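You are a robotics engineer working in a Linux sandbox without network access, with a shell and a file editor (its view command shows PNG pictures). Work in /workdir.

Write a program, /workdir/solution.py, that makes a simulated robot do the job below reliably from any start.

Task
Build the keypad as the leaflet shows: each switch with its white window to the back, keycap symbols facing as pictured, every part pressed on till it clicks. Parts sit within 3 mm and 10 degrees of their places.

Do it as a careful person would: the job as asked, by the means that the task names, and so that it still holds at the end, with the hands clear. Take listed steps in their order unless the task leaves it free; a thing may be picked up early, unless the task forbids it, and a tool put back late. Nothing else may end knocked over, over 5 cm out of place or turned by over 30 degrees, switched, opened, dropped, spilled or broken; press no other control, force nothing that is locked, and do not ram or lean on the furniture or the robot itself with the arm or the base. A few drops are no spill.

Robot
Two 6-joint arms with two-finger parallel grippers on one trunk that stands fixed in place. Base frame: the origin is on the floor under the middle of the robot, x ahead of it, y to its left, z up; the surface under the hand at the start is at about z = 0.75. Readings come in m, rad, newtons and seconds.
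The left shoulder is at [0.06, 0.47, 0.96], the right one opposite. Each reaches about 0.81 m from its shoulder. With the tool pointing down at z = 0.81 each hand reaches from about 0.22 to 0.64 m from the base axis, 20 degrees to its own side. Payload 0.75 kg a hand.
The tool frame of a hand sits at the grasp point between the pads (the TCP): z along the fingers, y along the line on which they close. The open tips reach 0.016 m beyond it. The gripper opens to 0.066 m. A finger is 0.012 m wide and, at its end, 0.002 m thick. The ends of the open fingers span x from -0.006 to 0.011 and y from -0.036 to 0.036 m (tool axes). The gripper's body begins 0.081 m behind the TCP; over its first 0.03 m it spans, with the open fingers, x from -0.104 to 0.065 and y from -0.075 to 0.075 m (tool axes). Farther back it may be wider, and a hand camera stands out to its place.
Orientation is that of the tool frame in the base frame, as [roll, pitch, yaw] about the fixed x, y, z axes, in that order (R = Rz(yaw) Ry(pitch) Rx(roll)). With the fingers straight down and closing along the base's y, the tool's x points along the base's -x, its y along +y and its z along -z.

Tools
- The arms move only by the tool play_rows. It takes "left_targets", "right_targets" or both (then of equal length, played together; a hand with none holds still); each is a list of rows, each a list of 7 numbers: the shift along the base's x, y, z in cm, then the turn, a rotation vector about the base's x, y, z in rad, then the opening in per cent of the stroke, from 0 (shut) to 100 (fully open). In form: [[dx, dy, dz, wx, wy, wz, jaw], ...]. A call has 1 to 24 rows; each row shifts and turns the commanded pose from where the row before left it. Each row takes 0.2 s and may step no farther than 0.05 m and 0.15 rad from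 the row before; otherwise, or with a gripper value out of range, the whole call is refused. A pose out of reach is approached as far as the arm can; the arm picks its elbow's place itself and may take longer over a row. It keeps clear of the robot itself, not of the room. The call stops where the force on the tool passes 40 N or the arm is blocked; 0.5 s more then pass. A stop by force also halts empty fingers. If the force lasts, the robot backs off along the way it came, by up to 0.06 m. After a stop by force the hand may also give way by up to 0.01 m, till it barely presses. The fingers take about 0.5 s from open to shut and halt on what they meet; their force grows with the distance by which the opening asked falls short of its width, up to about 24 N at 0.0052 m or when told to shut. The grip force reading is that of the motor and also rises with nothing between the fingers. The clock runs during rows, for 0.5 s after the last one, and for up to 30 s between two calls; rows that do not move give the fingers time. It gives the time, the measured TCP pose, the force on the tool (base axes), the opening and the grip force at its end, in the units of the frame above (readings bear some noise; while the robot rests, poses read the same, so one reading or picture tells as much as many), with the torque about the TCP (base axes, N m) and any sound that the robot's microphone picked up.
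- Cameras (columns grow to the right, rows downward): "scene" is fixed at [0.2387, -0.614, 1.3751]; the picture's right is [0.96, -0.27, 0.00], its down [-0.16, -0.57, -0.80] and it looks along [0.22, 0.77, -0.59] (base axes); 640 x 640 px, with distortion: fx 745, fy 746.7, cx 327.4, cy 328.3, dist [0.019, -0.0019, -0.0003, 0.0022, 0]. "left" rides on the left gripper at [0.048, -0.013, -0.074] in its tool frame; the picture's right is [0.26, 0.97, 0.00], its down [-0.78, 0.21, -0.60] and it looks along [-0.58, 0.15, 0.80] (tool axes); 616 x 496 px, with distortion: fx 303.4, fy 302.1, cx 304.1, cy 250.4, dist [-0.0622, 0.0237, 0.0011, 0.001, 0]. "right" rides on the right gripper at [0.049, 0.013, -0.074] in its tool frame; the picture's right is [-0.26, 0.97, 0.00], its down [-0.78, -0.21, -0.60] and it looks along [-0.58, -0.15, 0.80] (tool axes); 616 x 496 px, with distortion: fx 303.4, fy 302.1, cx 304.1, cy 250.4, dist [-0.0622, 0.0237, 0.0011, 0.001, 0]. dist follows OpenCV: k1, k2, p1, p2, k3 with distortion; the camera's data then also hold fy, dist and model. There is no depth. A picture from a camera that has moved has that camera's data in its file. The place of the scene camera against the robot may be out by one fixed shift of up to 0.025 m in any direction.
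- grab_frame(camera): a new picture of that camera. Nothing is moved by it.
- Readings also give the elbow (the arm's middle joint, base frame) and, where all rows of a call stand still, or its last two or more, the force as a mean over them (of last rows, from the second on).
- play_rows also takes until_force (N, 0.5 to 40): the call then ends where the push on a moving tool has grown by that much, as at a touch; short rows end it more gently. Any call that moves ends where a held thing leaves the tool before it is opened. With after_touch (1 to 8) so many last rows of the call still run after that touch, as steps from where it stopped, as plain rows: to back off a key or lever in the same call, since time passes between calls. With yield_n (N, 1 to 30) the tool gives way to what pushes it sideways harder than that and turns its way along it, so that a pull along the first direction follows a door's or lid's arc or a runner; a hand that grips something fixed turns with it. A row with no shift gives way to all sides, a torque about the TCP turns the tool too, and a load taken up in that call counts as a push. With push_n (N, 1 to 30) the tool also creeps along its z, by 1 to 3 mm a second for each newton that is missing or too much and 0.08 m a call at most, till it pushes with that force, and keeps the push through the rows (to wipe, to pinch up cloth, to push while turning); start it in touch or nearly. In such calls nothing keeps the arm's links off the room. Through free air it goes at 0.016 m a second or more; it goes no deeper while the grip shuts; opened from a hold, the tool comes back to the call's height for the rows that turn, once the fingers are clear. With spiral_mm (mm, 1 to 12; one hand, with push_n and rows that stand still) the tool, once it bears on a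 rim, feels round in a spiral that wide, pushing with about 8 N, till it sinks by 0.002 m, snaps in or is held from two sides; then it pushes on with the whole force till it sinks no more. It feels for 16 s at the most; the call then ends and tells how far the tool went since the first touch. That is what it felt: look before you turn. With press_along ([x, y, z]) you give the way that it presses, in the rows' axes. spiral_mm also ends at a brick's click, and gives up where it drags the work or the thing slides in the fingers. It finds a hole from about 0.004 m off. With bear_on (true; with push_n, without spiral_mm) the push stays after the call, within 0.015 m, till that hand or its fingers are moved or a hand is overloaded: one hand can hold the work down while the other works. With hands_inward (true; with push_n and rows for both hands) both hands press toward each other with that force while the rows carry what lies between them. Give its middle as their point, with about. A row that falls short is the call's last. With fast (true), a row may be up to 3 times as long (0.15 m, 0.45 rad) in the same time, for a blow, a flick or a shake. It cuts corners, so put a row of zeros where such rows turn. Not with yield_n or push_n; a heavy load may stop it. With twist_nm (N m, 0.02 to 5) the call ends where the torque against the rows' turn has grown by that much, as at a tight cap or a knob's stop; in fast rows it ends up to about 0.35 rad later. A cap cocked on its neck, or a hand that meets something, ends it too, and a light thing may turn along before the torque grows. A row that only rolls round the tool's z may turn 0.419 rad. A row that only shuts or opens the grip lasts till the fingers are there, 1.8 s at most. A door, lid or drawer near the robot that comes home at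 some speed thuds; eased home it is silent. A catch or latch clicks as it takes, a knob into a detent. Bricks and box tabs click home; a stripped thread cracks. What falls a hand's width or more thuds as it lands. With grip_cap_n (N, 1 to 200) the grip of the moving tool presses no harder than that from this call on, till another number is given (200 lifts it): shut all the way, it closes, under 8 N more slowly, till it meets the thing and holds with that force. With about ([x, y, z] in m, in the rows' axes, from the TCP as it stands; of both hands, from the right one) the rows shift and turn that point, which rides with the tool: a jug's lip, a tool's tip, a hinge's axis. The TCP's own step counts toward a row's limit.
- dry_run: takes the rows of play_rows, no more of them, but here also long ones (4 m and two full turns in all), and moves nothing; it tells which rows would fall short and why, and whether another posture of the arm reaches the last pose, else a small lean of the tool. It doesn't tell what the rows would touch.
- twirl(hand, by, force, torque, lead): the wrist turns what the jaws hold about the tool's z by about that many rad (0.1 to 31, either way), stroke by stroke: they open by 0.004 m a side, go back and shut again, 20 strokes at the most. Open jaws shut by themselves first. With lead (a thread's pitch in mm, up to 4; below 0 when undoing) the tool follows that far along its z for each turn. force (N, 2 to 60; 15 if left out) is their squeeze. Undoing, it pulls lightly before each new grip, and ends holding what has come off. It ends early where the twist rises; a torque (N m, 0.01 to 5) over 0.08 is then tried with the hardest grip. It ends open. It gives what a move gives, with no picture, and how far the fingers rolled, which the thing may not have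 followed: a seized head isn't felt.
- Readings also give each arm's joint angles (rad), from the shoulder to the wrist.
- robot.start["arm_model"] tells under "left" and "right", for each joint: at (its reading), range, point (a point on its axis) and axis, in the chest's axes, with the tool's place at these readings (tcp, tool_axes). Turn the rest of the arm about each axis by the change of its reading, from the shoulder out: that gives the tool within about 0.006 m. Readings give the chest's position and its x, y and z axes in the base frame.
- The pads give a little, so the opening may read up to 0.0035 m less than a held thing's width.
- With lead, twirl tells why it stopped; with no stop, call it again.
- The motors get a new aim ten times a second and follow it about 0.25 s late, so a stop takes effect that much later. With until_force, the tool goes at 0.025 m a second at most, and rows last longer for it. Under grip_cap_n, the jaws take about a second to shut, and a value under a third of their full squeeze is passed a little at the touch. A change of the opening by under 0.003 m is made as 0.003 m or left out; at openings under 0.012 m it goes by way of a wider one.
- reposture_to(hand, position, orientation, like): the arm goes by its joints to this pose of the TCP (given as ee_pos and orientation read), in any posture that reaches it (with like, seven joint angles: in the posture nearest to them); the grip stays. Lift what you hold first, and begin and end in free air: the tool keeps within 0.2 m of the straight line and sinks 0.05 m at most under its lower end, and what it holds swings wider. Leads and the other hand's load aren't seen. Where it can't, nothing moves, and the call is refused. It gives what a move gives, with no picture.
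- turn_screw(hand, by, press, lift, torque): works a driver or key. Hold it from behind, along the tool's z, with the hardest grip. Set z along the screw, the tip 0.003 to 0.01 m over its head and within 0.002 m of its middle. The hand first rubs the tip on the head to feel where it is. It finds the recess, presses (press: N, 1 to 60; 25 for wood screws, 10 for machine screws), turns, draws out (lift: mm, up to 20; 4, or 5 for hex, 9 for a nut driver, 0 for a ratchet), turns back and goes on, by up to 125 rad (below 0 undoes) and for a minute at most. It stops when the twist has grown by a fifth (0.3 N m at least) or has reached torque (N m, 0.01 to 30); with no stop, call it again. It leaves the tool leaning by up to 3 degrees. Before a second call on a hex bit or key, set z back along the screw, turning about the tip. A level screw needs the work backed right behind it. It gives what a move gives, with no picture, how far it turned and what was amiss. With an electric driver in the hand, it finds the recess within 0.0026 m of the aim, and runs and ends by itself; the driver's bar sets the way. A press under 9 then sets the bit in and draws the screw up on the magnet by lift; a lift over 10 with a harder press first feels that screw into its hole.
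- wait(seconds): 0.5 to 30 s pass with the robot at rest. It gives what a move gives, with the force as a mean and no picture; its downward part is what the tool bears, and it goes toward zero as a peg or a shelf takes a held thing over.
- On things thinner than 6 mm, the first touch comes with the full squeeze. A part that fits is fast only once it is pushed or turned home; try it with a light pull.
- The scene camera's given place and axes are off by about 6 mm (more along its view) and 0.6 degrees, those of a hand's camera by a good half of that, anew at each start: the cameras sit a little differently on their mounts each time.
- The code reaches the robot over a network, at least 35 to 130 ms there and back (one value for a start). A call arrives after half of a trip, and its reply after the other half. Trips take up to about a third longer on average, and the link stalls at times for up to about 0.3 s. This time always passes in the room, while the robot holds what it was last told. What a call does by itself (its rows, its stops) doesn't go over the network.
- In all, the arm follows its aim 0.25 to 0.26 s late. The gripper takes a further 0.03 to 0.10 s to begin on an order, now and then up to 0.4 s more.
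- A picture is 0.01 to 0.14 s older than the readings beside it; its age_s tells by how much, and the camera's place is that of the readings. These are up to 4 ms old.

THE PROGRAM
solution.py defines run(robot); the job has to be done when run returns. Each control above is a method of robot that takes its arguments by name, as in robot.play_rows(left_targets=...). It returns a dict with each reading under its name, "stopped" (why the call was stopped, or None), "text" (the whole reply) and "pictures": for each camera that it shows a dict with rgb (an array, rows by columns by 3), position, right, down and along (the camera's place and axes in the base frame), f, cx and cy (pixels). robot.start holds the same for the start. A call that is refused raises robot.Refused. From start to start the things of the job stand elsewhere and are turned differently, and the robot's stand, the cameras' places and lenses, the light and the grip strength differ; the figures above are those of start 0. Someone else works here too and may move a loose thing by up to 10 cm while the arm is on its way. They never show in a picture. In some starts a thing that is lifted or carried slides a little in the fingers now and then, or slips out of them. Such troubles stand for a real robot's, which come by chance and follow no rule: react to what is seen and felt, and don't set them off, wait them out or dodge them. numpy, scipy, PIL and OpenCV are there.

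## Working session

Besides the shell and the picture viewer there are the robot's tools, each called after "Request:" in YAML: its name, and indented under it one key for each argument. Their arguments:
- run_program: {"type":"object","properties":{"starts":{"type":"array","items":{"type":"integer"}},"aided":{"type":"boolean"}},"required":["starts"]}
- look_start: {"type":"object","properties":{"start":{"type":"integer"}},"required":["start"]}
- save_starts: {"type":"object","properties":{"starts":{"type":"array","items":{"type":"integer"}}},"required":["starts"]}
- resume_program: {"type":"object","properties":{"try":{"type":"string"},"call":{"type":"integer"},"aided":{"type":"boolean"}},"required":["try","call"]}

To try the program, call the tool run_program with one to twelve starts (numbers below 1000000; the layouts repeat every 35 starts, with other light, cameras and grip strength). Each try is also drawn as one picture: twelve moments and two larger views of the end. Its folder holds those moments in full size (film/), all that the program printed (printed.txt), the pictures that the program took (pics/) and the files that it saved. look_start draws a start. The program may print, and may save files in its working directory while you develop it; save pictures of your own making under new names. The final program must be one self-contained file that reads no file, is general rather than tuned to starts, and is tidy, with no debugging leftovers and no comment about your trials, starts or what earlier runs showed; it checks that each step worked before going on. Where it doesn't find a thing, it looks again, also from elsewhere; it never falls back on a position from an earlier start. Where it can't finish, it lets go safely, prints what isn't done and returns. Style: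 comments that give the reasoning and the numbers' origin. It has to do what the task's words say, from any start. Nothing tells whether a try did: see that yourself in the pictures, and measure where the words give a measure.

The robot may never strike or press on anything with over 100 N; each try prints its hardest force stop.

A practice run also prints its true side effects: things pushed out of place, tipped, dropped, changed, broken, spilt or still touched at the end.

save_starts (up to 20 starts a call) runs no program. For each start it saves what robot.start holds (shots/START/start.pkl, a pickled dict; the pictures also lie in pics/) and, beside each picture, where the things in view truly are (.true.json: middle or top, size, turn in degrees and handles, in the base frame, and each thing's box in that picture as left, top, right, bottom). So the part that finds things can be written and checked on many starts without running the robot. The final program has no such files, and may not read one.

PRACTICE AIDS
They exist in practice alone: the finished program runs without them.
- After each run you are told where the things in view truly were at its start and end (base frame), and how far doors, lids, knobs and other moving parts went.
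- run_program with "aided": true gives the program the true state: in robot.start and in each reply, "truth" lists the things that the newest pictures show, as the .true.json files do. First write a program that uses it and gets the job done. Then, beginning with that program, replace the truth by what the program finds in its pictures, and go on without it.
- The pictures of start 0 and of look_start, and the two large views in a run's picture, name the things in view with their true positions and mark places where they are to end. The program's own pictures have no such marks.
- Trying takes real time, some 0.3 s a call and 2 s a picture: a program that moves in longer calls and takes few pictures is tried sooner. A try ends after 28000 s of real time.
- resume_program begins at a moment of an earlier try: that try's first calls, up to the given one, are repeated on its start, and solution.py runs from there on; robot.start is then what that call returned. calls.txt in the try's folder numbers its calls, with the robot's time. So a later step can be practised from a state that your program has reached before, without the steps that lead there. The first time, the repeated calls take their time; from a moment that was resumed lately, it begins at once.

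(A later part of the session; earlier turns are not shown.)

View /tmp/s.png

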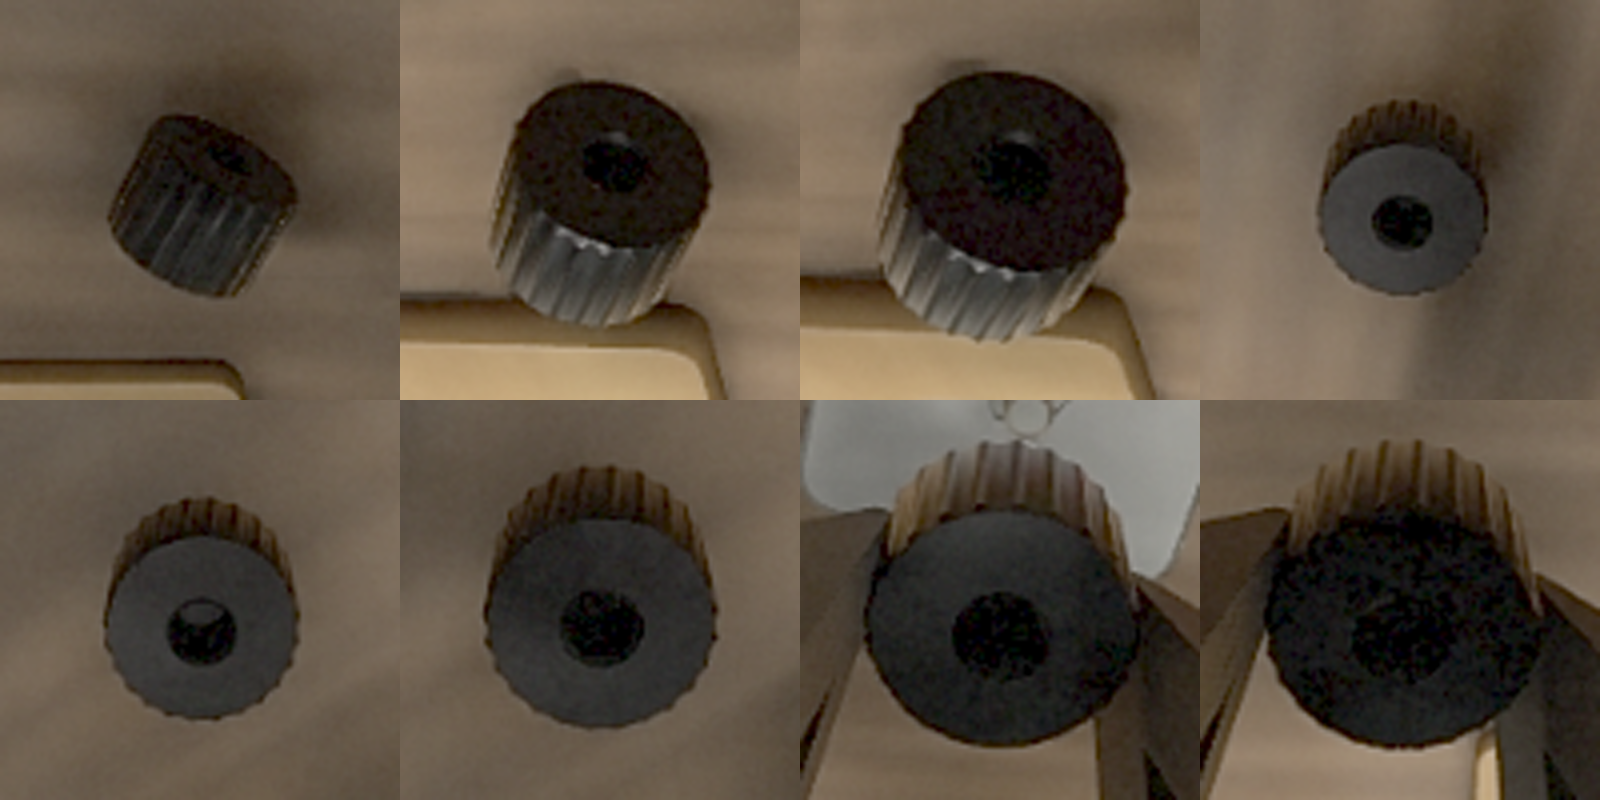

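```bash
cd /workdir && cat src/j_job.py
```

```text
from i_plan import *  #DEV
def note(*words): pass  #DEV
# ----------------------------------------------------------------- the job

# Fingertip places and leans from which the left hand's camera sees all of its side.
SURVEY = [(0.32, 0.29, -15), (0.42, 0.28, 15), (0.41, 0.08, 15), (0.33, 0.05, -5),
          (0.27, 0.08, -18)]
SURVEY_HEIGHT = 0.22
# A fit to a useless picture may also break down in its numerics.
SETBACKS = (Trouble, Blocked, ValueError, LookupError, cv2.error)


class Job:
    """Builds the keypad. One arm, the builder, sets all parts; the case and any part
    that it cannot take squarely are first ferried into its steady reach."""

    def __init__(self, robot):
        self.hands = [Hand(robot, side) for side in ("left", "right")]
        self.parts = part_list()
        self.case = Part("case", "case", case_shape(), 53.8)
        self.plan = Planner()
        self.plan.case, self.plan.loose = self.case, list(self.parts)
        self.out = list(self.hands)
        self.views, self.surveys, self.case_moves = [], 0, 0

    # ---- moving and looking

    def park(self, hand):
        self.drive(hand, Pose([0.3, 0.5 * hand.sign, 1.0], pointing(0)))
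        self.out.remove(hand)

    def drive(self, hand, goal, jaw=None):
        hand.go(*self.plan.way(hand, goal), jaw=jaw)
        if norm(goal.p - hand.pose.p) > 0.03:
            raise Trouble("the arm fell short")

    def travel(self, hand, goal, jaw=None):
        """The arms hold each other off, so only one is out over the table at a time."""
        for other in [other for other in self.out if other is not hand]:
            self.park(other)
        self.out = [hand]
        self.drive(hand, goal, None if hand.held else jaw)

    def look_at(self, place, distance, hand=None, anew=False):
        hands = [hand] if hand else self.hands
        options = [(self.plan.vantage(hand, place, distance, anew), hand) for hand in hands]
        (_, pose), hand = min(options, key=lambda o: o[0][0] + 0.7 * (o[1] not in self.out))
        self.travel(hand, pose, STROKE)
        view = hand.look(hand.frames)
        self.plan.table.note(Table.plan(view))
        return hand, view

    def survey(self):
        """Look the whole table over with both hands, each time from other places."""
        ahead, aside = 0.02 * np.sin(2 * self.surveys), 0.035 * abs(np.sin(4.5 * self.surveys))
        self.surveys += 1
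        self.views = []
        for hand in sorted(self.hands, key=lambda hand: hand not in self.out):
            views = []
            for x, y, lean in SURVEY:
                place = [x + ahead, (y + aside) * hand.sign, TABLE + SURVEY_HEIGHT]
                # The camera is toed in by 15 degrees.
                self.travel(hand, Pose(place, pointing(-15 * DEG * hand.sign, lean * DEG)), STROKE)
                views.append(hand.look())
            if not hand.calibrated:
                hand.calibrate(views)
                note("calibrated", hand.side, hand.gains * 100, [v.grain for v in views], hand.frames)  #DEV
            self.views += [(hand, view) for view in views]
        self.read_survey()

    def read_survey(self):
        views = [hand.place_view(view) for hand, view in self.views]
        self.plan.table = Table(views)
        taken = []
        for part in self.plan.loose:
            # The other parts have grey and black in them too; the knob comes last.
            part.leads = leads(views, part, self.plan.table, taken if part.hue is None else [])
            part.pose = Pose(part.leads[0]) if part.leads else None
            taken += part.leads[:1]
        self.case.leads = case_leads(views, self.case, self.plan.table)
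        note("survey", self)  #DEV

    def find(self, thing, hand=None):
        """Follow the leads till a close look shows the thing; when they run out, survey
        again. Gives the hand that saw it, and its view."""
        distance = 0.21 if thing is self.case else 0.16
        for attempt in range(4):
            for step in range(5):
                if not thing.leads:
                    break
                place = thing.leads.pop(0)
                score, pose, seer, view = self.spot(thing, place, distance, hand)
                if score < thing.clear and (step == 0 or score > thing.doubtful):
                    # Glare and shadows look different from another side.
                    second = self.spot(thing, place, distance + 0.03, hand, anew=True)
                    score, pose, seer, view = best([(score, pose, seer, view), second])
                if score < thing.doubtful:
                    continue
                if norm((pose.p - place)[:2]) < 0.04:
                    thing.pose, thing.leads = pose, [pose.p]
                    return seer, view
                thing.leads.insert(0, pose.p)
                thing.missed = []
            if attempt < 3:
                self.survey()
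        raise Trouble(f"the {thing.name} is not to be seen")

    def spot(self, thing, place, distance, hand, anew=False):
        """Look for the thing as far from place as it may have been moved. Gives its
        score and pose, the hand that looked, and the view."""
        hand, view = self.look_at(place, distance, hand, anew)
        score, pose = self.search(view, thing, place, 0.12)
        note("spot", thing, score, pose)  #DEV
        return score, pose, hand, view

    def search(self, view, thing, place, radius):
        if thing is self.case:
            return find_case(view, thing, place, radius)
        seen = sightings(view, thing, self.plan.table)
        places = [other for _, other in seen if norm(other - place) < radius][:3]
        if all(norm(other - place) > 0.012 for other in places):
            places.append(place)
        # What shows against the case may have fallen on it.
        raised = [view.on_level(view.project(other), TABLE + CASE_HEIGHT + 0.01)
                  for other in places]
        places += [other for other in raised if self.plan.case_height(other[None]).any()]
        return best(recognise(view, thing, other) for other in places)

    def track(self, view, thing):
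        """Refine the thing's pose from a closer view; gives the score."""
        score, pose = (follow_case if thing is self.case else follow)(view, thing)
        if score < thing.doubtful:
            # From another posture of the arm, a thing may seem 3 cm away.
            note("lost", thing, score)  #DEV
            score, pose = self.search(view, thing, thing.pose.p, 0.04)
        note("track", thing, score, pose)  #DEV
        if score < thing.doubtful or norm(pose.p - thing.pose.p) > 0.05:
            raise Trouble(f"the {thing.name} is no longer there")
        thing.pose, thing.leads = pose, [pose.p]
        return score

    # ---- taking and setting down

    def sight(self, view, thing, R, final):
        """Track the thing; gives the score, and the tool axes turned along with it."""
        before = thing.pose.R
        score = self.track(view, thing)
        tip = swing(before[:, 2], thing.pose.R[:, 2])
        spin = 0 if thing.kind == "knob" else Pose(R=(rot(tip) @ before).T @ thing.pose.R).yaw
        if norm(tip) > 30 * DEG or final and abs(spin) > 45 * DEG:
            raise Trouble(f"the {thing.name} lies otherwise than it seemed")
        if thing.pose.tilt < 10 * DEG:
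            return score, rot_z(wrap(4 * spin) / 4) @ rot(final * swing(R[:, 2], -UP)) @ R
        return score, rot(final * (tip + spin * before[:, 2]) / 2) @ R

    @staticmethod
    def sound_floor(hand, part, view):
        """Feel with the open fingers for what the part stands on, and move the part along
        the line of sight to that height. A greater difference is the edge of a rack."""
        ends = np.vstack([finger_section(side, hand.width, 0) for side in (1, -1)]) * MM
        start, floor = hand.pose, part.floor(part.pose)
        way = start.R[:, 2]
        hand.touch(start.moved(way * (floor - start(ends)[:, 2].min()) / way[2]), way, (0, 4, 8))
        # The pads stand 0.6 mm proud of the fingers' drawn ends.
        error = hand.pose(ends)[:, 2].min() - 0.6 * MM - floor
        note("floor", error * 1000, hand.force)  #DEV
        if abs(error) < 5 * MM:
            part.pose.p = view.on_level(view.project(part.pose.p), part.pose.p[2] + error)

    def take(self, hand, thing, R, final=False):
        """Close in on the thing with these tool axes, looking twice, and grip it."""
        thing.missed.append(R[:, 1])
        # A hand that is rolled sideways has one finger close to the table.
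        width = max(thing.width, thing.across(R[:, 1]) - 2 * MM)
        jaw = min(width + (0.016 if abs(R[2, 1]) < 0.2 else 0.01), STROKE)
        gap = thing.top + DEPTH[thing.kind] + 0.006
        self.travel(hand, backed(self.plan.hold(thing, R), STANDOFF), jaw + 0.012)
        far_score, R = self.sight(hand.look(hand.frames), thing, R, final)
        far = thing.pose.p
        hand.go(backed(self.plan.hold(thing, R), gap), stride=0.01)
        view = hand.look(hand.frames)
        score, R = self.sight(view, thing, R, final)
        # Distance is judged from size; the clearer of the two views counts more.
        thing.pose.p += (ramp(far_score - score, 0.1, 0.5)
                         * (view.beside(view.project(thing.pose.p), far) - thing.pose.p))
        goal = self.plan.hold(thing, R)
        if norm(np.cross(goal.p - hand.pose.p, R[:, 2])) > 2.5 * MM:
            hand.go(backed(goal, gap), stride=0.006)
        for _ in range(2):
            hand.go(backed(goal, 3 * MM), stride=0.005, jaw=jaw)
            if hand.pose.p[2] < goal.p[2] + 8 * MM:
                break
        else:
            raise Trouble(f"a finger lands on something beside the {thing.name}")
        if final:
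            self.sound_floor(hand, thing, view)
            goal = self.plan.hold(thing, R)
            hand.go(backed(goal, 3 * MM), stride=0.003)
        if R[2, 2] < -0.99:
            hand.reach(goal, 1 * MM, 0.6 * MM)
        else:
            hand.go(goal, stride=0.003)
            if 1.5 * MM < norm(goal.p - hand.pose.p) and not hand.bears():
                hand.go(goal, stride=0.003)
        if norm(hand.pose.p - goal.p) > 4.5 * MM:
            raise Trouble(f"the fingers do not get to the {thing.name}")
        at = hand.pose  #DEV
        hand.grip(0)
        note("gripped", thing, hand.width * 1000, (at.p - goal.p) * 1000)  #DEV
        # Askew, a square part is held by its corners; by its stem, a switch reads 3 mm.
        least = 0.7 * thing.width if final or thing is self.case else 7 * MM
        if not least < hand.width < 1.5 * thing.width:
            raise Trouble(f"the {thing.name} was not gripped")
        hand.held_width = hand.width
        hand.held, hand.held_at = thing, hand.pose.inv() @ thing.pose
        hand.held_at.p[1] = 0
        hand.go(hand.pose.moved(0.03 * UP), stride=0.015)
        self.check_grip(hand)
        thing.missed.pop()

    @staticmethod
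    def check_grip(hand):
        if not hand.holds():
            raise Trouble(f"the {hand.held.name} slipped out")

    def set_down(self, hand, place, R):
        thing = hand.held
        lying = Pose(R=R) @ hand.held_at
        goal = Pose(place - lying.p + (lying.p[2] - thing.floor(lying)) * UP, R)
        self.plan.shunned.append(place)
        self.travel(hand, goal.moved(0.035 * UP))
        self.check_grip(hand)
        hand.go(goal.moved(0.01 * UP), stride=0.01)
        hand.touch(goal, -UP, (-2, 2, 6, 10, 14))
        note("set down", thing, (hand.pose.p - goal.p) * 1000, hand.force, (hand.pose @ hand.held_at).tilt / DEG)  #DEV
        # The height of a slanting tool is known less well.
        if hand.pose.p[2] > goal.p[2] + 0.012 * (1 + abs(R[2, 0])):
            raise Trouble(f"the {thing.name} does not get down to the table")
        self.plan.shunned.pop()
        self.let_go(hand)
        thing.missed = []

    def let_go(self, hand):
        """Take the load off, open a little and draw the fingers out the way they point."""
        if hand.held:
            hand.held.pose = hand.pose @ hand.held_at
            hand.held.leads = [hand.held.pose.p]
        self.case_moves += hand.held is self.case
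        hand.held = None
        hand.play([hand.q + SAG])
        hand.grip(hand.width + 0.009)
        hand.go(backed(hand.pose, 0.012), hand.pose.moved(0.03 * UP - 0.012 * hand.pose.R[:, 2]),
                stride=0.008)

    def ferry(self, thing, cost, hand, R, place, final):
        note("ferry", thing, cost, hand, R, place, final)  #DEV
        if cost > 50:
            raise Trouble(f"no safe way to move the {thing.name}")
        self.take(hand, thing, R)
        self.set_down(hand, place, final)

    def put_aside(self, hand, steepest):
        """Stand what the hand holds on a place that a fresh look shows to be bare."""
        def berth():
            thing, spots = hand.held, self.plan.spots(hand.held)
            options = [self.plan.berth(hand, thing, spots, lean)
                       for lean in LEANS[np.abs(LEANS) <= steepest]]
            options = [(cost + self.plan.tilt_cost(thing, Pose(R=R @ hand.held_at.R).tilt),
                        place, R) for cost, place, R in options if place is not None]
            if not options:
                raise Trouble("no bare place")
            return min(options, key=lambda option: option[0])[1:]

        hand.held.placed = False
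        hand.play([hand.q + SAG])
        hand.go(hand.pose.moved(0.025 * UP), stride=0.008)
        self.look_at(berth()[0], 0.2, hand)
        self.set_down(hand, *berth())

    def recover(self):
        """After a setback: empty the hand without dropping anything, and lift it clear.
        Each further try keeps the hand's body higher over the table."""
        for steepest in (35, 27, 15, 0):
            try:
                for hand in list(self.out):
                    if hand.holds() and not hand.clicked:
                        self.put_aside(hand, steepest * DEG)
                    else:
                        self.let_go(hand)
                return
            except SETBACKS as setback:
                print("While recovering:", setback)
                note("RECOVERING", setback)  #DEV
        raise Trouble("the hand does not come free")

    def persist(self, step, *things):
        """Try a step till it works, a dozen times at most."""
        for attempt in range(12):
            try:
                if attempt:
                    self.recover()
                step(*things)
                return True
            except SETBACKS as setback:
                print("Setback:", setback)
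                note("SETBACK", setback)  #DEV
        return False

    # ---- building

    def prepare(self):
        """Survey, level both hands on the case, and choose the builder."""
        self.survey()
        for hand in sorted(self.hands, key=lambda hand: hand not in self.out):
            _, view = self.find(self.case, hand)
            self.case.pose = hand.level(view, self.case.pose)
            note("level", hand.side, hand.lean / DEG, hand.rise * 1000)  #DEV
        self.read_survey()
        self.case.leads.insert(0, self.case.pose.p)
        costs = []
        for hand in self.hands:
            self.plan.builder = hand
            far = sum(hand.span(part.pose.p) > 0.62 for part in self.parts if part.pose)
            costs.append(far / 2 + min(self.plan.bench_cost(hand, self.case.pose),
                                       self.plan.ferry(self.hands, self.case)[0] + 1))
        self.plan.builder = self.hands[np.argmin(costs)]
        note("builder", np.array(costs))  #DEV

    def ready_case(self):
        """Have the case lie flat where the builder is steady, as far as there is room."""
        builder, before = self.plan.builder, self.case.pose
        for _ in range(4):
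            near = builder.span(self.case.pose.p) < 0.6
            hand, view = self.find(self.case, builder if near else None)
            # A tilt that shows on two bare places in turn is the hand's own.
            if self.case.pose.tilt < 6 * DEG * min(self.case_moves, 2):
                self.case.pose, self.case_moves = hand.level(view, self.case.pose), 0
                note("level", hand.side, hand.lean / DEG, hand.rise * 1000)  #DEV
            # Where it has already been built on, it lies flat.
            settled = self.case.fitted and norm((self.case.pose.p - before.p)[:2]) < 0.015
            propped = self.case.pose.tilt > 6 * DEG and not settled
            here = self.plan.bench_cost(builder, self.case.pose) + 20 * propped
            if here < 1.5:
                return
            move = self.plan.ferry(self.hands, self.case)
            if here < min(move[0] + 1, 15):
                return
            self.ferry(self.case, *move)
        raise Trouble("no good place for the case")

    def gauge(self, part):
        """The held part's pose against its seat, both fitted in one picture, so that
        the arm's errors drop out."""
        hand = self.plan.builder
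        self.check_grip(hand)
        view = hand.look(hand.frames)
        score, pose = in_hand(view, part, hand.held_at, hand.sign)
        note("in hand", part, score, view, pose)  #DEV
        # Against the case, which has no colour either, the knob scores less. Glare or shade
        # can take a part's colour away at this place every time, so two alarms are enough.
        if score < (0.4 if part.kind == "knob" else 0.6) * part.doubtful and part.alarms < 2:
            part.alarms += 1
            raise Trouble(f"the {part.name} has turned in the fingers")
        hand.held_at = view.hand.inv() @ pose
        if part.kind == "switch" and hand.held_at.p[2] < -4.3 * MM:
            raise Trouble(f"the {part.name} has slid up between the fingers")
        view.covers[-1] = silhouette(view, part.shape, pose)
        self.track(view, self.case)
        offset = self.case.pose.inv() @ pose
        offset.p[:2] -= part.seat.p[:2]
        note("gauge", part, offset, hand.force)  #DEV
        return offset

    def over_seat(self, part, height):
        seat = self.case.pose @ Pose(np.r_[part.seat.p[:2], height])
        return seat @ self.plan.builder.held_at.inv()

    def line_up(self, part):
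        """Bring the held part square over its seat, 5 mm above the rim."""
        hand = self.plan.builder
        for _ in range(4):
            hand.go(self.over_seat(part, part.rim + 5 * MM), stride=0.008)
            offset = self.gauge(part)
            if norm(offset.p[:2]) < 4 * MM and offset.tilt < 2.5 * DEG:
                return

    def land(self, rim):
        """Lower the fingertips on to this pose, so that they bear with 2 or 3 N; a harder
        push would drag the case. Gives the joints' aim."""
        hand = self.plan.builder
        miss = rim.minus(hand.pose)
        hover = hand.q + hand.joint_step(miss[:3], miss[5]) + SAG
        dip = np.eye(6)[1] * (BAND[1] + 3.5 * MM / hand.span(rim.p))
        hand.play([hover + dip / 2, hover + dip, hover + dip])
        return hover + dip

    def sound_rim(self, knob):
        """Black between black fingers, the knob hardly shows how far it is from the camera.
        So it is landed on the shaft beside its hole, where its height is known."""
        hand = self.plan.builder
        aside = 5 * MM * self.case.pose.R[:, 1]
        hand.nudge(self.over_seat(knob, knob.rim + 4 * MM).moved(aside), stride=0.004)
        self.land(self.over_seat(knob, knob.rim - 1 * MM).moved(aside))
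        error = knob.rim - self.gauge(knob).p[2]
        note("rim", error * 1000)  #DEV
        sight = hand.held_at.p - hand.camera.p
        hand.held_at.p -= sight * error / sight[2]
        hand.nudge(self.over_seat(knob, knob.rim + 8 * MM), stride=0.004)
        self.line_up(knob)

    def feel_in(self, part, depth):
        """Land the part and stir it till it sinks by depth, since the arm wanders by a
        millimetre, more than the fit allows. Gives how far it was felt to sink."""
        hand = self.plan.builder
        rim = self.over_seat(part, part.rim)
        rest = self.land(rim)
        for radius in (3, 4, 5, 4, 0):
            miss = rim.p - hand.pose.p
            note("landed", -self.case.pose.R.T @ miss * 1000, hand.force)  #DEV
            if miss[2] > depth or not radius:
                break
            rest = rest + hand.joint_step([miss[0] / 2, miss[1] / 2, 0])
            sizes = np.interp(range(12), [-1, 1, 8, 11], [0, radius * MM, radius * MM, 0])
            hand.play([rest + hand.joint_step(rot_z(k * np.pi / 3)[:, 0] * size)
                       for k, size in enumerate(sizes)])
        return miss[2]

    def press(self, most):
        """Press down, harder step by step, till something clicks (parts take 13 to 19 N)
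        or the force reads most."""
        hand = self.plan.builder
        rest, last = hand.aim.copy(), 0
        # Up to 8 N of what it reads before the push are friction.
        for force in np.arange(14, 31, 4) - np.clip(hand.force[2] - 8, 0, 8):
            if hand.clicked or hand.force[2] > most:
                break
            hand.play([rest + hand.load(f) for f in np.linspace(last, force, 4)])
            note("press", force, hand.force, hand.pose.p * 1000, "SNAP" * hand.clicked)  #DEV
            last = force
        hand.play([rest + hand.load(last / 2), rest])

    def above(self, part, height):
        """The fingertips' pose that high over the seated part, closing from front to back."""
        hand = self.plan.builder
        place = self.case.pose(part.seat.p + (part.top + height) * UP)
        poses = [Pose(place, pointing(self.case.pose.yaw + turn)) for turn in (0, np.pi)]
        return min(poses, key=lambda pose: self.plan.risk(hand, pose)
                   + norm(pose.minus(hand.pose)[3:]) / 3)

    def inspect(self, part):
        """Whether the part stands square in its seat. Glare can wash it out, so the
        second look is from another side."""
        hand = self.plan.builder
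        self.travel(hand, self.above(part, 0.025), 0.05)
        for anew in (False, True):
            place = self.case.pose(part.seat.p)
            view = self.look_at(place, 0.15, hand, anew)[1] if anew else hand.look(hand.frames)
            self.track(view, self.case)
            score, offset = at_seat(view, part, self.case.pose)
            note("inspect", part, score, offset)  #DEV
            part.pose = self.case.pose @ part.seat @ offset
            part.leads = [part.pose.p]
            square = offset.tilt < 15 * DEG and (part.kind == "knob" or abs(offset.yaw) < 10 * DEG)
            if score > 0.7 * part.doubtful and norm(offset.p[:2]) < 3 * MM and square:
                return True
        return False

    def press_home(self, part):
        """Press on a part that stands loose in its seat, with the shut fingertips."""
        hand = self.plan.builder
        self.travel(hand, self.above(part, 0.016), 0)
        hand.reach(self.above(part, 5 * MM), 0.8 * MM, 1.5 * MM)
        hand.nudge(self.above(part, -2 * MM), stride=0.003, free=False)
        self.press(28)
        hand.go(hand.pose.moved(0.025 * UP), stride=0.01)

    def insert(self, part):
        """Set the held part into its seat and let go of it."""
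        hand = self.plan.builder
        if part.kind == "knob":
            # Any turn of the knob will do, so the wrist takes the easier one.
            R = min((pointing(self.case.pose.yaw + turn) for turn in (0, np.pi)),
                    key=lambda R: abs(hand.joints(Pose(self.case.pose.p, R))[5]))
            hand.held_at.R = R.T @ rot_z(self.case.pose.yaw)
        self.travel(hand, self.over_seat(part, part.rim + 0.04))
        self.gauge(part)
        # Should it leave the fingers from here on, it may well have dropped into its seat.
        part.placed, part.presses = True, 0
        for attempt in range(4):
            self.line_up(part)
            if part.kind == "knob":
                self.sound_rim(part)
            # The rim's height is known to half a millimetre, so a first sinking may be none.
            felt = self.feel_in(part, part.sink + attempt * 0.6 * MM)
            offset = self.gauge(part)
            seen, start, stands = part.rim - offset.p[2], hand.pose.p[2], False
            # An offset that stays the same try after try is rather the picture's error.
            centred = norm(offset.p[:2]) < (1.5 + 0.5 * attempt) * MM
            if part.kind == "switch":
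                # It is pressed home afterwards: the fingertips meet the case 1.5 mm too early.
                stands = seen > 1 * MM or felt > 2.2 * MM
            elif centred and (part.kind == "cap" or seen > 0.4 * MM):
                self.press(20)
                # The grip may slide down the knob; once on its shaft, it stands by itself.
                stands = part.kind == "knob" and start - hand.pose.p[2] > 5 * MM
            if stands or hand.clicked:
                return self.let_go(hand)
            hand.nudge(self.over_seat(part, part.rim + 8 * MM), stride=0.004)
        raise Trouble(f"the {part.name} does not go in")

    def fetch(self, part):
        """Get the part into the builder's hand, the right way round for its seat."""
        for attempt in range(5):
            self.find(part)
            R = self.plan.final_grasp(part, 3 + 2 * attempt)
            if R is not None:
                return self.take(self.plan.builder, part, R, final=True)
            self.ferry(part, *self.plan.ferry(self.hands, part))
        raise Trouble(f"the {part.name} does not come to hand")

    def install(self, part):
        """A part that has clicked is fast and is never taken anew: that would lift the case."""
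        hand = self.plan.builder
        if part.placed or hand.clicked:
            self.find(self.case, hand)
        else:
            self.ready_case()
            self.fetch(part)
            self.insert(part)
        while self.inspect(part):
            if hand.clicked:
                return
            # What two presses do not send home is cocked on the rim, and is set in anew.
            part.presses += 1
            if part.presses > 2:
                break
            self.press_home(part)
        part.placed = False
        raise Trouble(f"the {part.name} is not seen to be home")

    def build(self):
        if not self.persist(self.prepare):
            return
        for part in self.parts:
            self.plan.builder.clicked = False
            if not self.persist(self.install, part):
                return
            self.case.fitted.append(part)
            self.plan.loose.remove(part)
            note("SEATED", part)  #DEV

    def finish(self):
        missing = [part.name for part in self.parts if part not in self.case.fitted]
        if missing:
            self.persist(self.recover)
        for hand in list(self.out):
            self.persist(self.park, hand)
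        print("Not done: " + ", ".join(missing) if missing else "The keypad is built.")


def run(robot):
    job = Job(robot)
    job.build()
    job.finish()
```

```bash
cd /workdir && cat src/i_plan.py
```

```text
from g_robot import *  #DEV
from h_table import *  #DEV
# ---------------------------------------------------------------- planning

# Corners of the hand behind its fingers (mm): the fingers' rail, the housing on one
# side, the camera on the other, and the wrist.
HULL = MM * np.vstack([ring(70, 150, -90), ring(70, 150, -127), ring(70, 75, -90),
                       ring(50, 56, -97, x=-81), ring(50, 56, -150, x=-81),
                       ring(42, 66, -86, x=52), ring(70, 70, -216)])
# Balls on the hand (centre and radius, mm) that the robot holds off a crosswise edge of
# its own body at this x and z; fitted to what dry_run tells.
BALLS = MM * np.array([[0, 0, -195, 101], [8, -6, -44, 125], [-109, 0, -137, 80],
                       [-5, 58, -65, 97], [-5, -58, -65, 97]])
BODY_EDGE = (0.1, 0.817)
# Between these distances from its shoulder an arm holds a position to a millimetre.
STEADY = (0.38, 0.51)
# Leans at which the hand's body still clears a bare table.
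LEANS = np.array([-35, -27, -15, 0, 15, 27, 35, 42]) * DEG
# How far beyond a thing's origin the fingertips go. On a switch they take the flange:
# higher up it squirts out, lower down they meet the case before it is in.
DEPTH = {"switch": 2.2 * MM, "cap": 1.5 * MM, "knob": 2.5 * MM, "case": 13 * MM}
# A part that slips from the fingers tumbles up to this far, and is lost over the front edge.
TUMBLE = 0.16
# A grasp begins with a look from this far back.
STANDOFF = 0.04


class Trouble(Exception):
    """A step did not come out as it should."""


def lifted(pose, height):
    return pose.moved(max(TABLE + height - pose.p[2], 0) * UP)


def backed(pose, distance):
    return pose.moved(-distance * pose.R[:, 2])


class Planner:
    """Chooses poses and ways for the hands. Costs are in units of one small risk."""

    def __init__(self):
        self.table = self.case = self.builder = None
        self.loose, self.shunned = [], []

    def case_height(self, points):
        """The height over the table, at these points, of the case with all on it."""
        if self.case.pose is None:
            return np.zeros(len(points))
        x, y, _ = np.abs(self.case.pose.inv()(points)).T
        return np.select([(x < 0.052) & (y < 0.014), (x < 0.063) & (y < 0.03)], [0.042, 0.024])

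    def risk(self, hand, pose, leeway=0.0):
        """The cost of a pose: for the body in things, joints near their ends, and a nearly
        straight elbow, with which friction reads as a large force."""
        q = hand.posture(pose)
        slack = hand.slack(q) + leeway
        points = pose(HULL)
        height = 0.026
        if self.table is not None:
            height = np.maximum(self.table.at(self.table.height, points), self.case_height(points))
        sunk = (TABLE + height - points[:, 2]).max()
        gaps = (pose(BALLS[:, :3])[:, ::2] - BODY_EDGE).clip(0)
        trunk = (BALLS[:, 3] + 0.006 - np.hypot(*gaps.T)).max()
        return (max(sunk, 0) / 0.005 + max(trunk, 0) / 0.002 + 5 * max(0.12 - slack, 0)
                + 100 * (slack < 0) + 6 * max(0.7 - q[2], 0))

    def way(self, hand, goal):
        """Poses that lead to goal: up, across and down, drawn back from the leaflet
        and stood upright where the straight way would brush something."""
        def clear_of_all(pose):
            place = np.r_[min(pose.p[0], 0.36), pose.p[1], max(pose.p[2], TABLE + 0.14)]
            place[:2] += (hand.shoulder - place)[:2] * max(1 - 0.46 / hand.span(place), 0)
            return Pose(place, rot(swing(pose.R[:, 2], -UP)) @ pose.R)

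        def cost(way):
            postures = hand.way(way)
            return 0.01 * len(postures) + max(
                self.risk(hand, hand.truly(hand.forward(q)), 0.04) for q in postures)

        height = 0.065 if norm(goal.minus(hand.pose)[:2]) > 0.02 else 0.0
        first, last = lifted(hand.pose, height), lifted(goal, height)
        detours = [[], [clear_of_all(first)], [clear_of_all(last)],
                   [clear_of_all(first), clear_of_all(last)]]
        return min(([first, *detour, last, goal] for detour in detours), key=cost)

    def vantage(self, hand, place, distance, anew):
        """The cost and pose for looking at place from about that distance; if anew, from
        another side than now. The line of sight passes between the fingertips, or over
        what they hold."""
        options = []
        for yaw, lean, extra in itertools.product(np.arange(-180, 180, 20) * DEG,
                                                  np.array([-12, 0, 15, 30]) * DEG,
                                                  (0, 0.05, 0.1, 0.2)):
            R = pointing(yaw, lean)
            ray = R @ [-0.15 if hand.held else -0.4, 0.1 * hand.sign, 0.92]
            pose = Pose(place - ray / norm(ray) * (distance + extra) - R @ hand.camera.p, R)
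            # The open fingers, with 3 cm to spare, stay clear of what stands round the table.
            beside = self.table.at(self.table.around, pose.p + disc(130, 0, sides=8) * MM).max()
            options.append((self.risk(hand, pose) + max(TABLE + beside - pose.p[2], 0) / 0.005
                            + 25 * extra + 2 * lean ** 2
                            + (-0.4 if anew else 0.1) * norm(pose.minus(hand.pose)[3:]), pose))
        return min(options, key=lambda option: option[0])

    @staticmethod
    def hold(thing, R):
        """The fingertips' pose on the thing; their lower corner stays off its floor."""
        # A part on its side is taller, and its distance is judged less well.
        depth = DEPTH[thing.kind] + 3 * MM * (abs(thing.pose.R[2, 2]) < 0.5)
        place = thing.pose.p + depth * R[:, 2]
        if thing.kind != "case" and abs(thing.pose.R[2, 2]) > 0.97:
            # A leaning pad meets a low part with its lower corner only. That has to be at
            # the part's middle, or the part is squeezed out forward.
            place[:2] += 4.5 * MM * R[:2, 2]
        place[2] = max(place[2], thing.floor(thing.pose) + 1.5 * MM + 5 * MM * abs(R[2, 0]))
        return Pose(place, R)

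    def grasp_risk(self, hand, thing, pose):
        """Also counts the fingers on a neighbour, and lines on which a grasp has failed."""
        section = [finger_section(side, thing.width + 12 * MM, back)
                   for side in (1, -1) for back in (0, 12)]
        points = pose(np.vstack(section) * MM)
        crowded = sum(np.linalg.norm(points - other.pose.p, axis=1).min() < 0.014
                      for other in self.loose if other is not thing and other.pose is not None)
        if thing is not self.case:
            crowded += np.any(TABLE + self.case_height(points) > points[:, 2] + 3 * MM)
        if pose.p[2] < TABLE + 0.011:
            # Racks are 9 mm high. One under both fingers is one that the thing stands on.
            on_rack = self.table.at(self.table.racks, points).reshape(2, -1).mean(1)
            crowded += 3.5 * min(2 * np.ptp(on_rack), 1)
        alike = np.array([line @ pose.R[:, 1] for line in thing.missed])
        return (max(self.risk(hand, pose), self.risk(hand, backed(pose, STANDOFF)))
                + 4 * crowded + (alike ** 8 * (2 + 0.5 * alike)).sum())

    def final_grasp(self, part, limit):
        """Tool axes with which the builder can take the part straight to its seat, or None
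        if that costs over limit. The fingers close from front to back, where the
        neighbouring keys leave room."""
        hand = self.builder
        if part.pose.tilt > 45 * DEG:
            return None
        axes = part.pose.R if part.pose.tilt > 10 * DEG else rot_z(part.pose.yaw)
        turns = np.arange(0, 360, 30 if part.kind == "knob" else 180) * DEG
        poses = [self.hold(part, axes @ pointing(turn)) for turn in turns]
        # A nearly straight arm finds the depth of the grasp too coarsely.
        costs = [self.grasp_risk(hand, part, pose) + 9 * (hand.joints(pose)[2] < 0.85)
                 for pose in poses]
        choice = np.argmin([cost + 0.1 * abs(hand.joints(pose)[5]) + 2 * abs(pose.R[2, 1])
                            for cost, pose in zip(costs, poses)])
        return poses[choice].R if costs[choice] < limit else None

    def bench_cost(self, hand, case):
        """What speaks against hand building on the case there, with either grasp."""
        seats = case(np.array([[KEY_X[0] * MM, 0, 0], [SHAFT_X * MM, 0, 0]]))
        span = hand.span(seats)
        return (max(self.risk(hand, Pose(seat, pointing(case.yaw + turn)))
                    for seat in seats for turn in (0, np.pi))
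                + max(span.max() - STEADY[1], STEADY[0] - span.min(), 0) / 0.015)

    def spots(self, thing):
        """Bare places for the thing in the builder's steady reach, as (cost, pose)."""
        table, hand = self.table, self.builder
        points = table.points[::5, ::5][table.room[::5, ::5] > 0.02]
        span = hand.span(points)
        cost = (np.maximum(span - STEADY[1] + 0.01, STEADY[0] - span).clip(0) / 0.02
                + (points[:, 0] - table.leaflet + 0.14).clip(0) / 0.01
                + (0.255 - points[:, 0]).clip(0) / 0.01
                + (table.front + TUMBLE - points[:, 0]).clip(0) / 0.08
                + sum(4 * (np.linalg.norm(points - bad, axis=1) < 0.06) for bad in self.shunned))
        gap = np.linalg.norm((points - self.case.pose.p)[:, :2], axis=1)
        if thing is self.case:
            outline = np.vstack([ring(120, 54, 0), ring(60, 54, 0), ring(0, 74, 0), ring(120, 0, 0),
                                 ring(60, 0, 0), ring(0, 30, 0)]) * MM
            yaws = np.arange(0, 180, 15) * DEG
            room = np.array([table.at(table.room, points[:, None] + outline @ rot_z(yaw).T).min(1)
                             for yaw in yaws])
            cost = cost + gap + (0.025 - room).clip(0) / 0.01 + 50 * (room < 0.008)
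        else:
            yaws = [0.0]
            cost = (cost + gap + (0.045 - table.at(table.room, points)).clip(0) / 0.008
                    + (0.11 - gap).clip(0) / 0.01 + (0.3 - points[:, 0]).clip(0) / 0.02)[None]
        chosen = []
        for k, i in zip(*np.unravel_index(np.argsort(cost, axis=None)[:4000], cost.shape)):
            if len(chosen) < 24 and cost[k, i] < 50 and all(
                    norm(points[i] - pose.p) + 0.04 * abs(np.sin(yaws[k] - pose.yaw)) > 0.03
                    for _, pose in chosen):
                chosen.append((cost[k, i], Pose(points[i], rot_z(yaws[k]))))
        if thing is self.case:
            chosen = [(cost + self.bench_cost(hand, pose.moved(CASE_HEIGHT * UP)), pose)
                      for cost, pose in chosen]
        return chosen

    def berth(self, hand, thing, spots, lean):
        """The cost, place and tool axes for setting the thing down with that lean. One
        that lies on its head has to be taken once more there, leaning the other way."""
        leans = [lean, (-27 if lean > 0 else 35) * DEG] if thing.pose.tilt > 125 * DEG else [lean]
        options = [(np.inf, None, None)]
        for cost, spot in sorted(spots, key=lambda option: option[0]):
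            if cost < min(option[0] for option in options):
                turns = np.arange(0, 360, 180 if thing is self.case else 30) * DEG
                for turn in turns:
                    poses = [Pose(spot.p + 0.006 * UP, pointing(spot.yaw + turn, each))
                             for each in leans]
                    options.append((cost + max(self.risk(hand, pose) for pose in poses)
                                    + 0.05 * abs(hand.joints(poses[0])[5]), spot.p, poses[0].R))
        return min(options, key=lambda option: option[0])

    @staticmethod
    def tilt_cost(thing, tilt):
        """A cap or knob that is set down askew falls upright; a switch may stay leaning.
        Of a thing that lies on its head, one turn can only bring it on to its side."""
        allowed = {"case": 15, "switch": 15, "cap": 35, "knob": 30}[thing.kind] * DEG
        return min((tilt / allowed) ** 2, 4 + 4 * tilt)

    def ferry(self, hands, thing):
        """The cheapest way to take the thing to a bare place and stand it upright, as
        (cost, hand, tool axes for taking it, place, tool axes there)."""
        spots, pose = self.spots(thing), thing.pose
        # A part on its side can also be held end to end, though not stood up that way.
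        lying = thing is not self.case and abs(pose.R[2, 2]) < 0.5
        faces = pose.R[:, 1:2] if thing is self.case else pose.R[:, :2 + lying]
        if thing.kind == "knob" and lying:
            faces = np.c_[np.cross(UP, pose.R[:, 2]), pose.R[:, 2]]
        square = [np.arctan2(face[1], face[0]) + k * np.pi / 2
                  for face in faces.T for k in (1, -1) if abs(face[2]) < 0.8]
        askew = [0] if thing is self.case else [0, -15, 15, -30, 30, 45]
        options = []
        for hand in hands:
            berths = {lean: self.berth(hand, thing, spots, lean) for lean in LEANS}
            for yaw, off, lean in itertools.product(square, np.array(askew) * DEG, LEANS):
                R = pointing(yaw + off, lean)
                skew = np.arccos(min(np.abs(R[:, 1] @ faces).max(), 1))
                if thing.kind == "knob":
                    skew = min(skew, np.arcsin(min(abs(pose.R[:, 2] @ R[:, 1]), 1)))
                cost = (self.grasp_risk(hand, thing, self.hold(thing, R)) + (skew / 0.35) ** 2
                        + lean ** 2 + 0.3 * (hand is not self.builder))
                for berth_cost, place, final in berths.values():
                    if place is not None:
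                        tilt = Pose(R=final @ R.T @ pose.R).tilt
                        options.append((cost + berth_cost + self.tilt_cost(thing, tilt),
                                        hand, R, place, final))
        return min(options, key=lambda option: option[0], default=(np.inf,) * 5)
```

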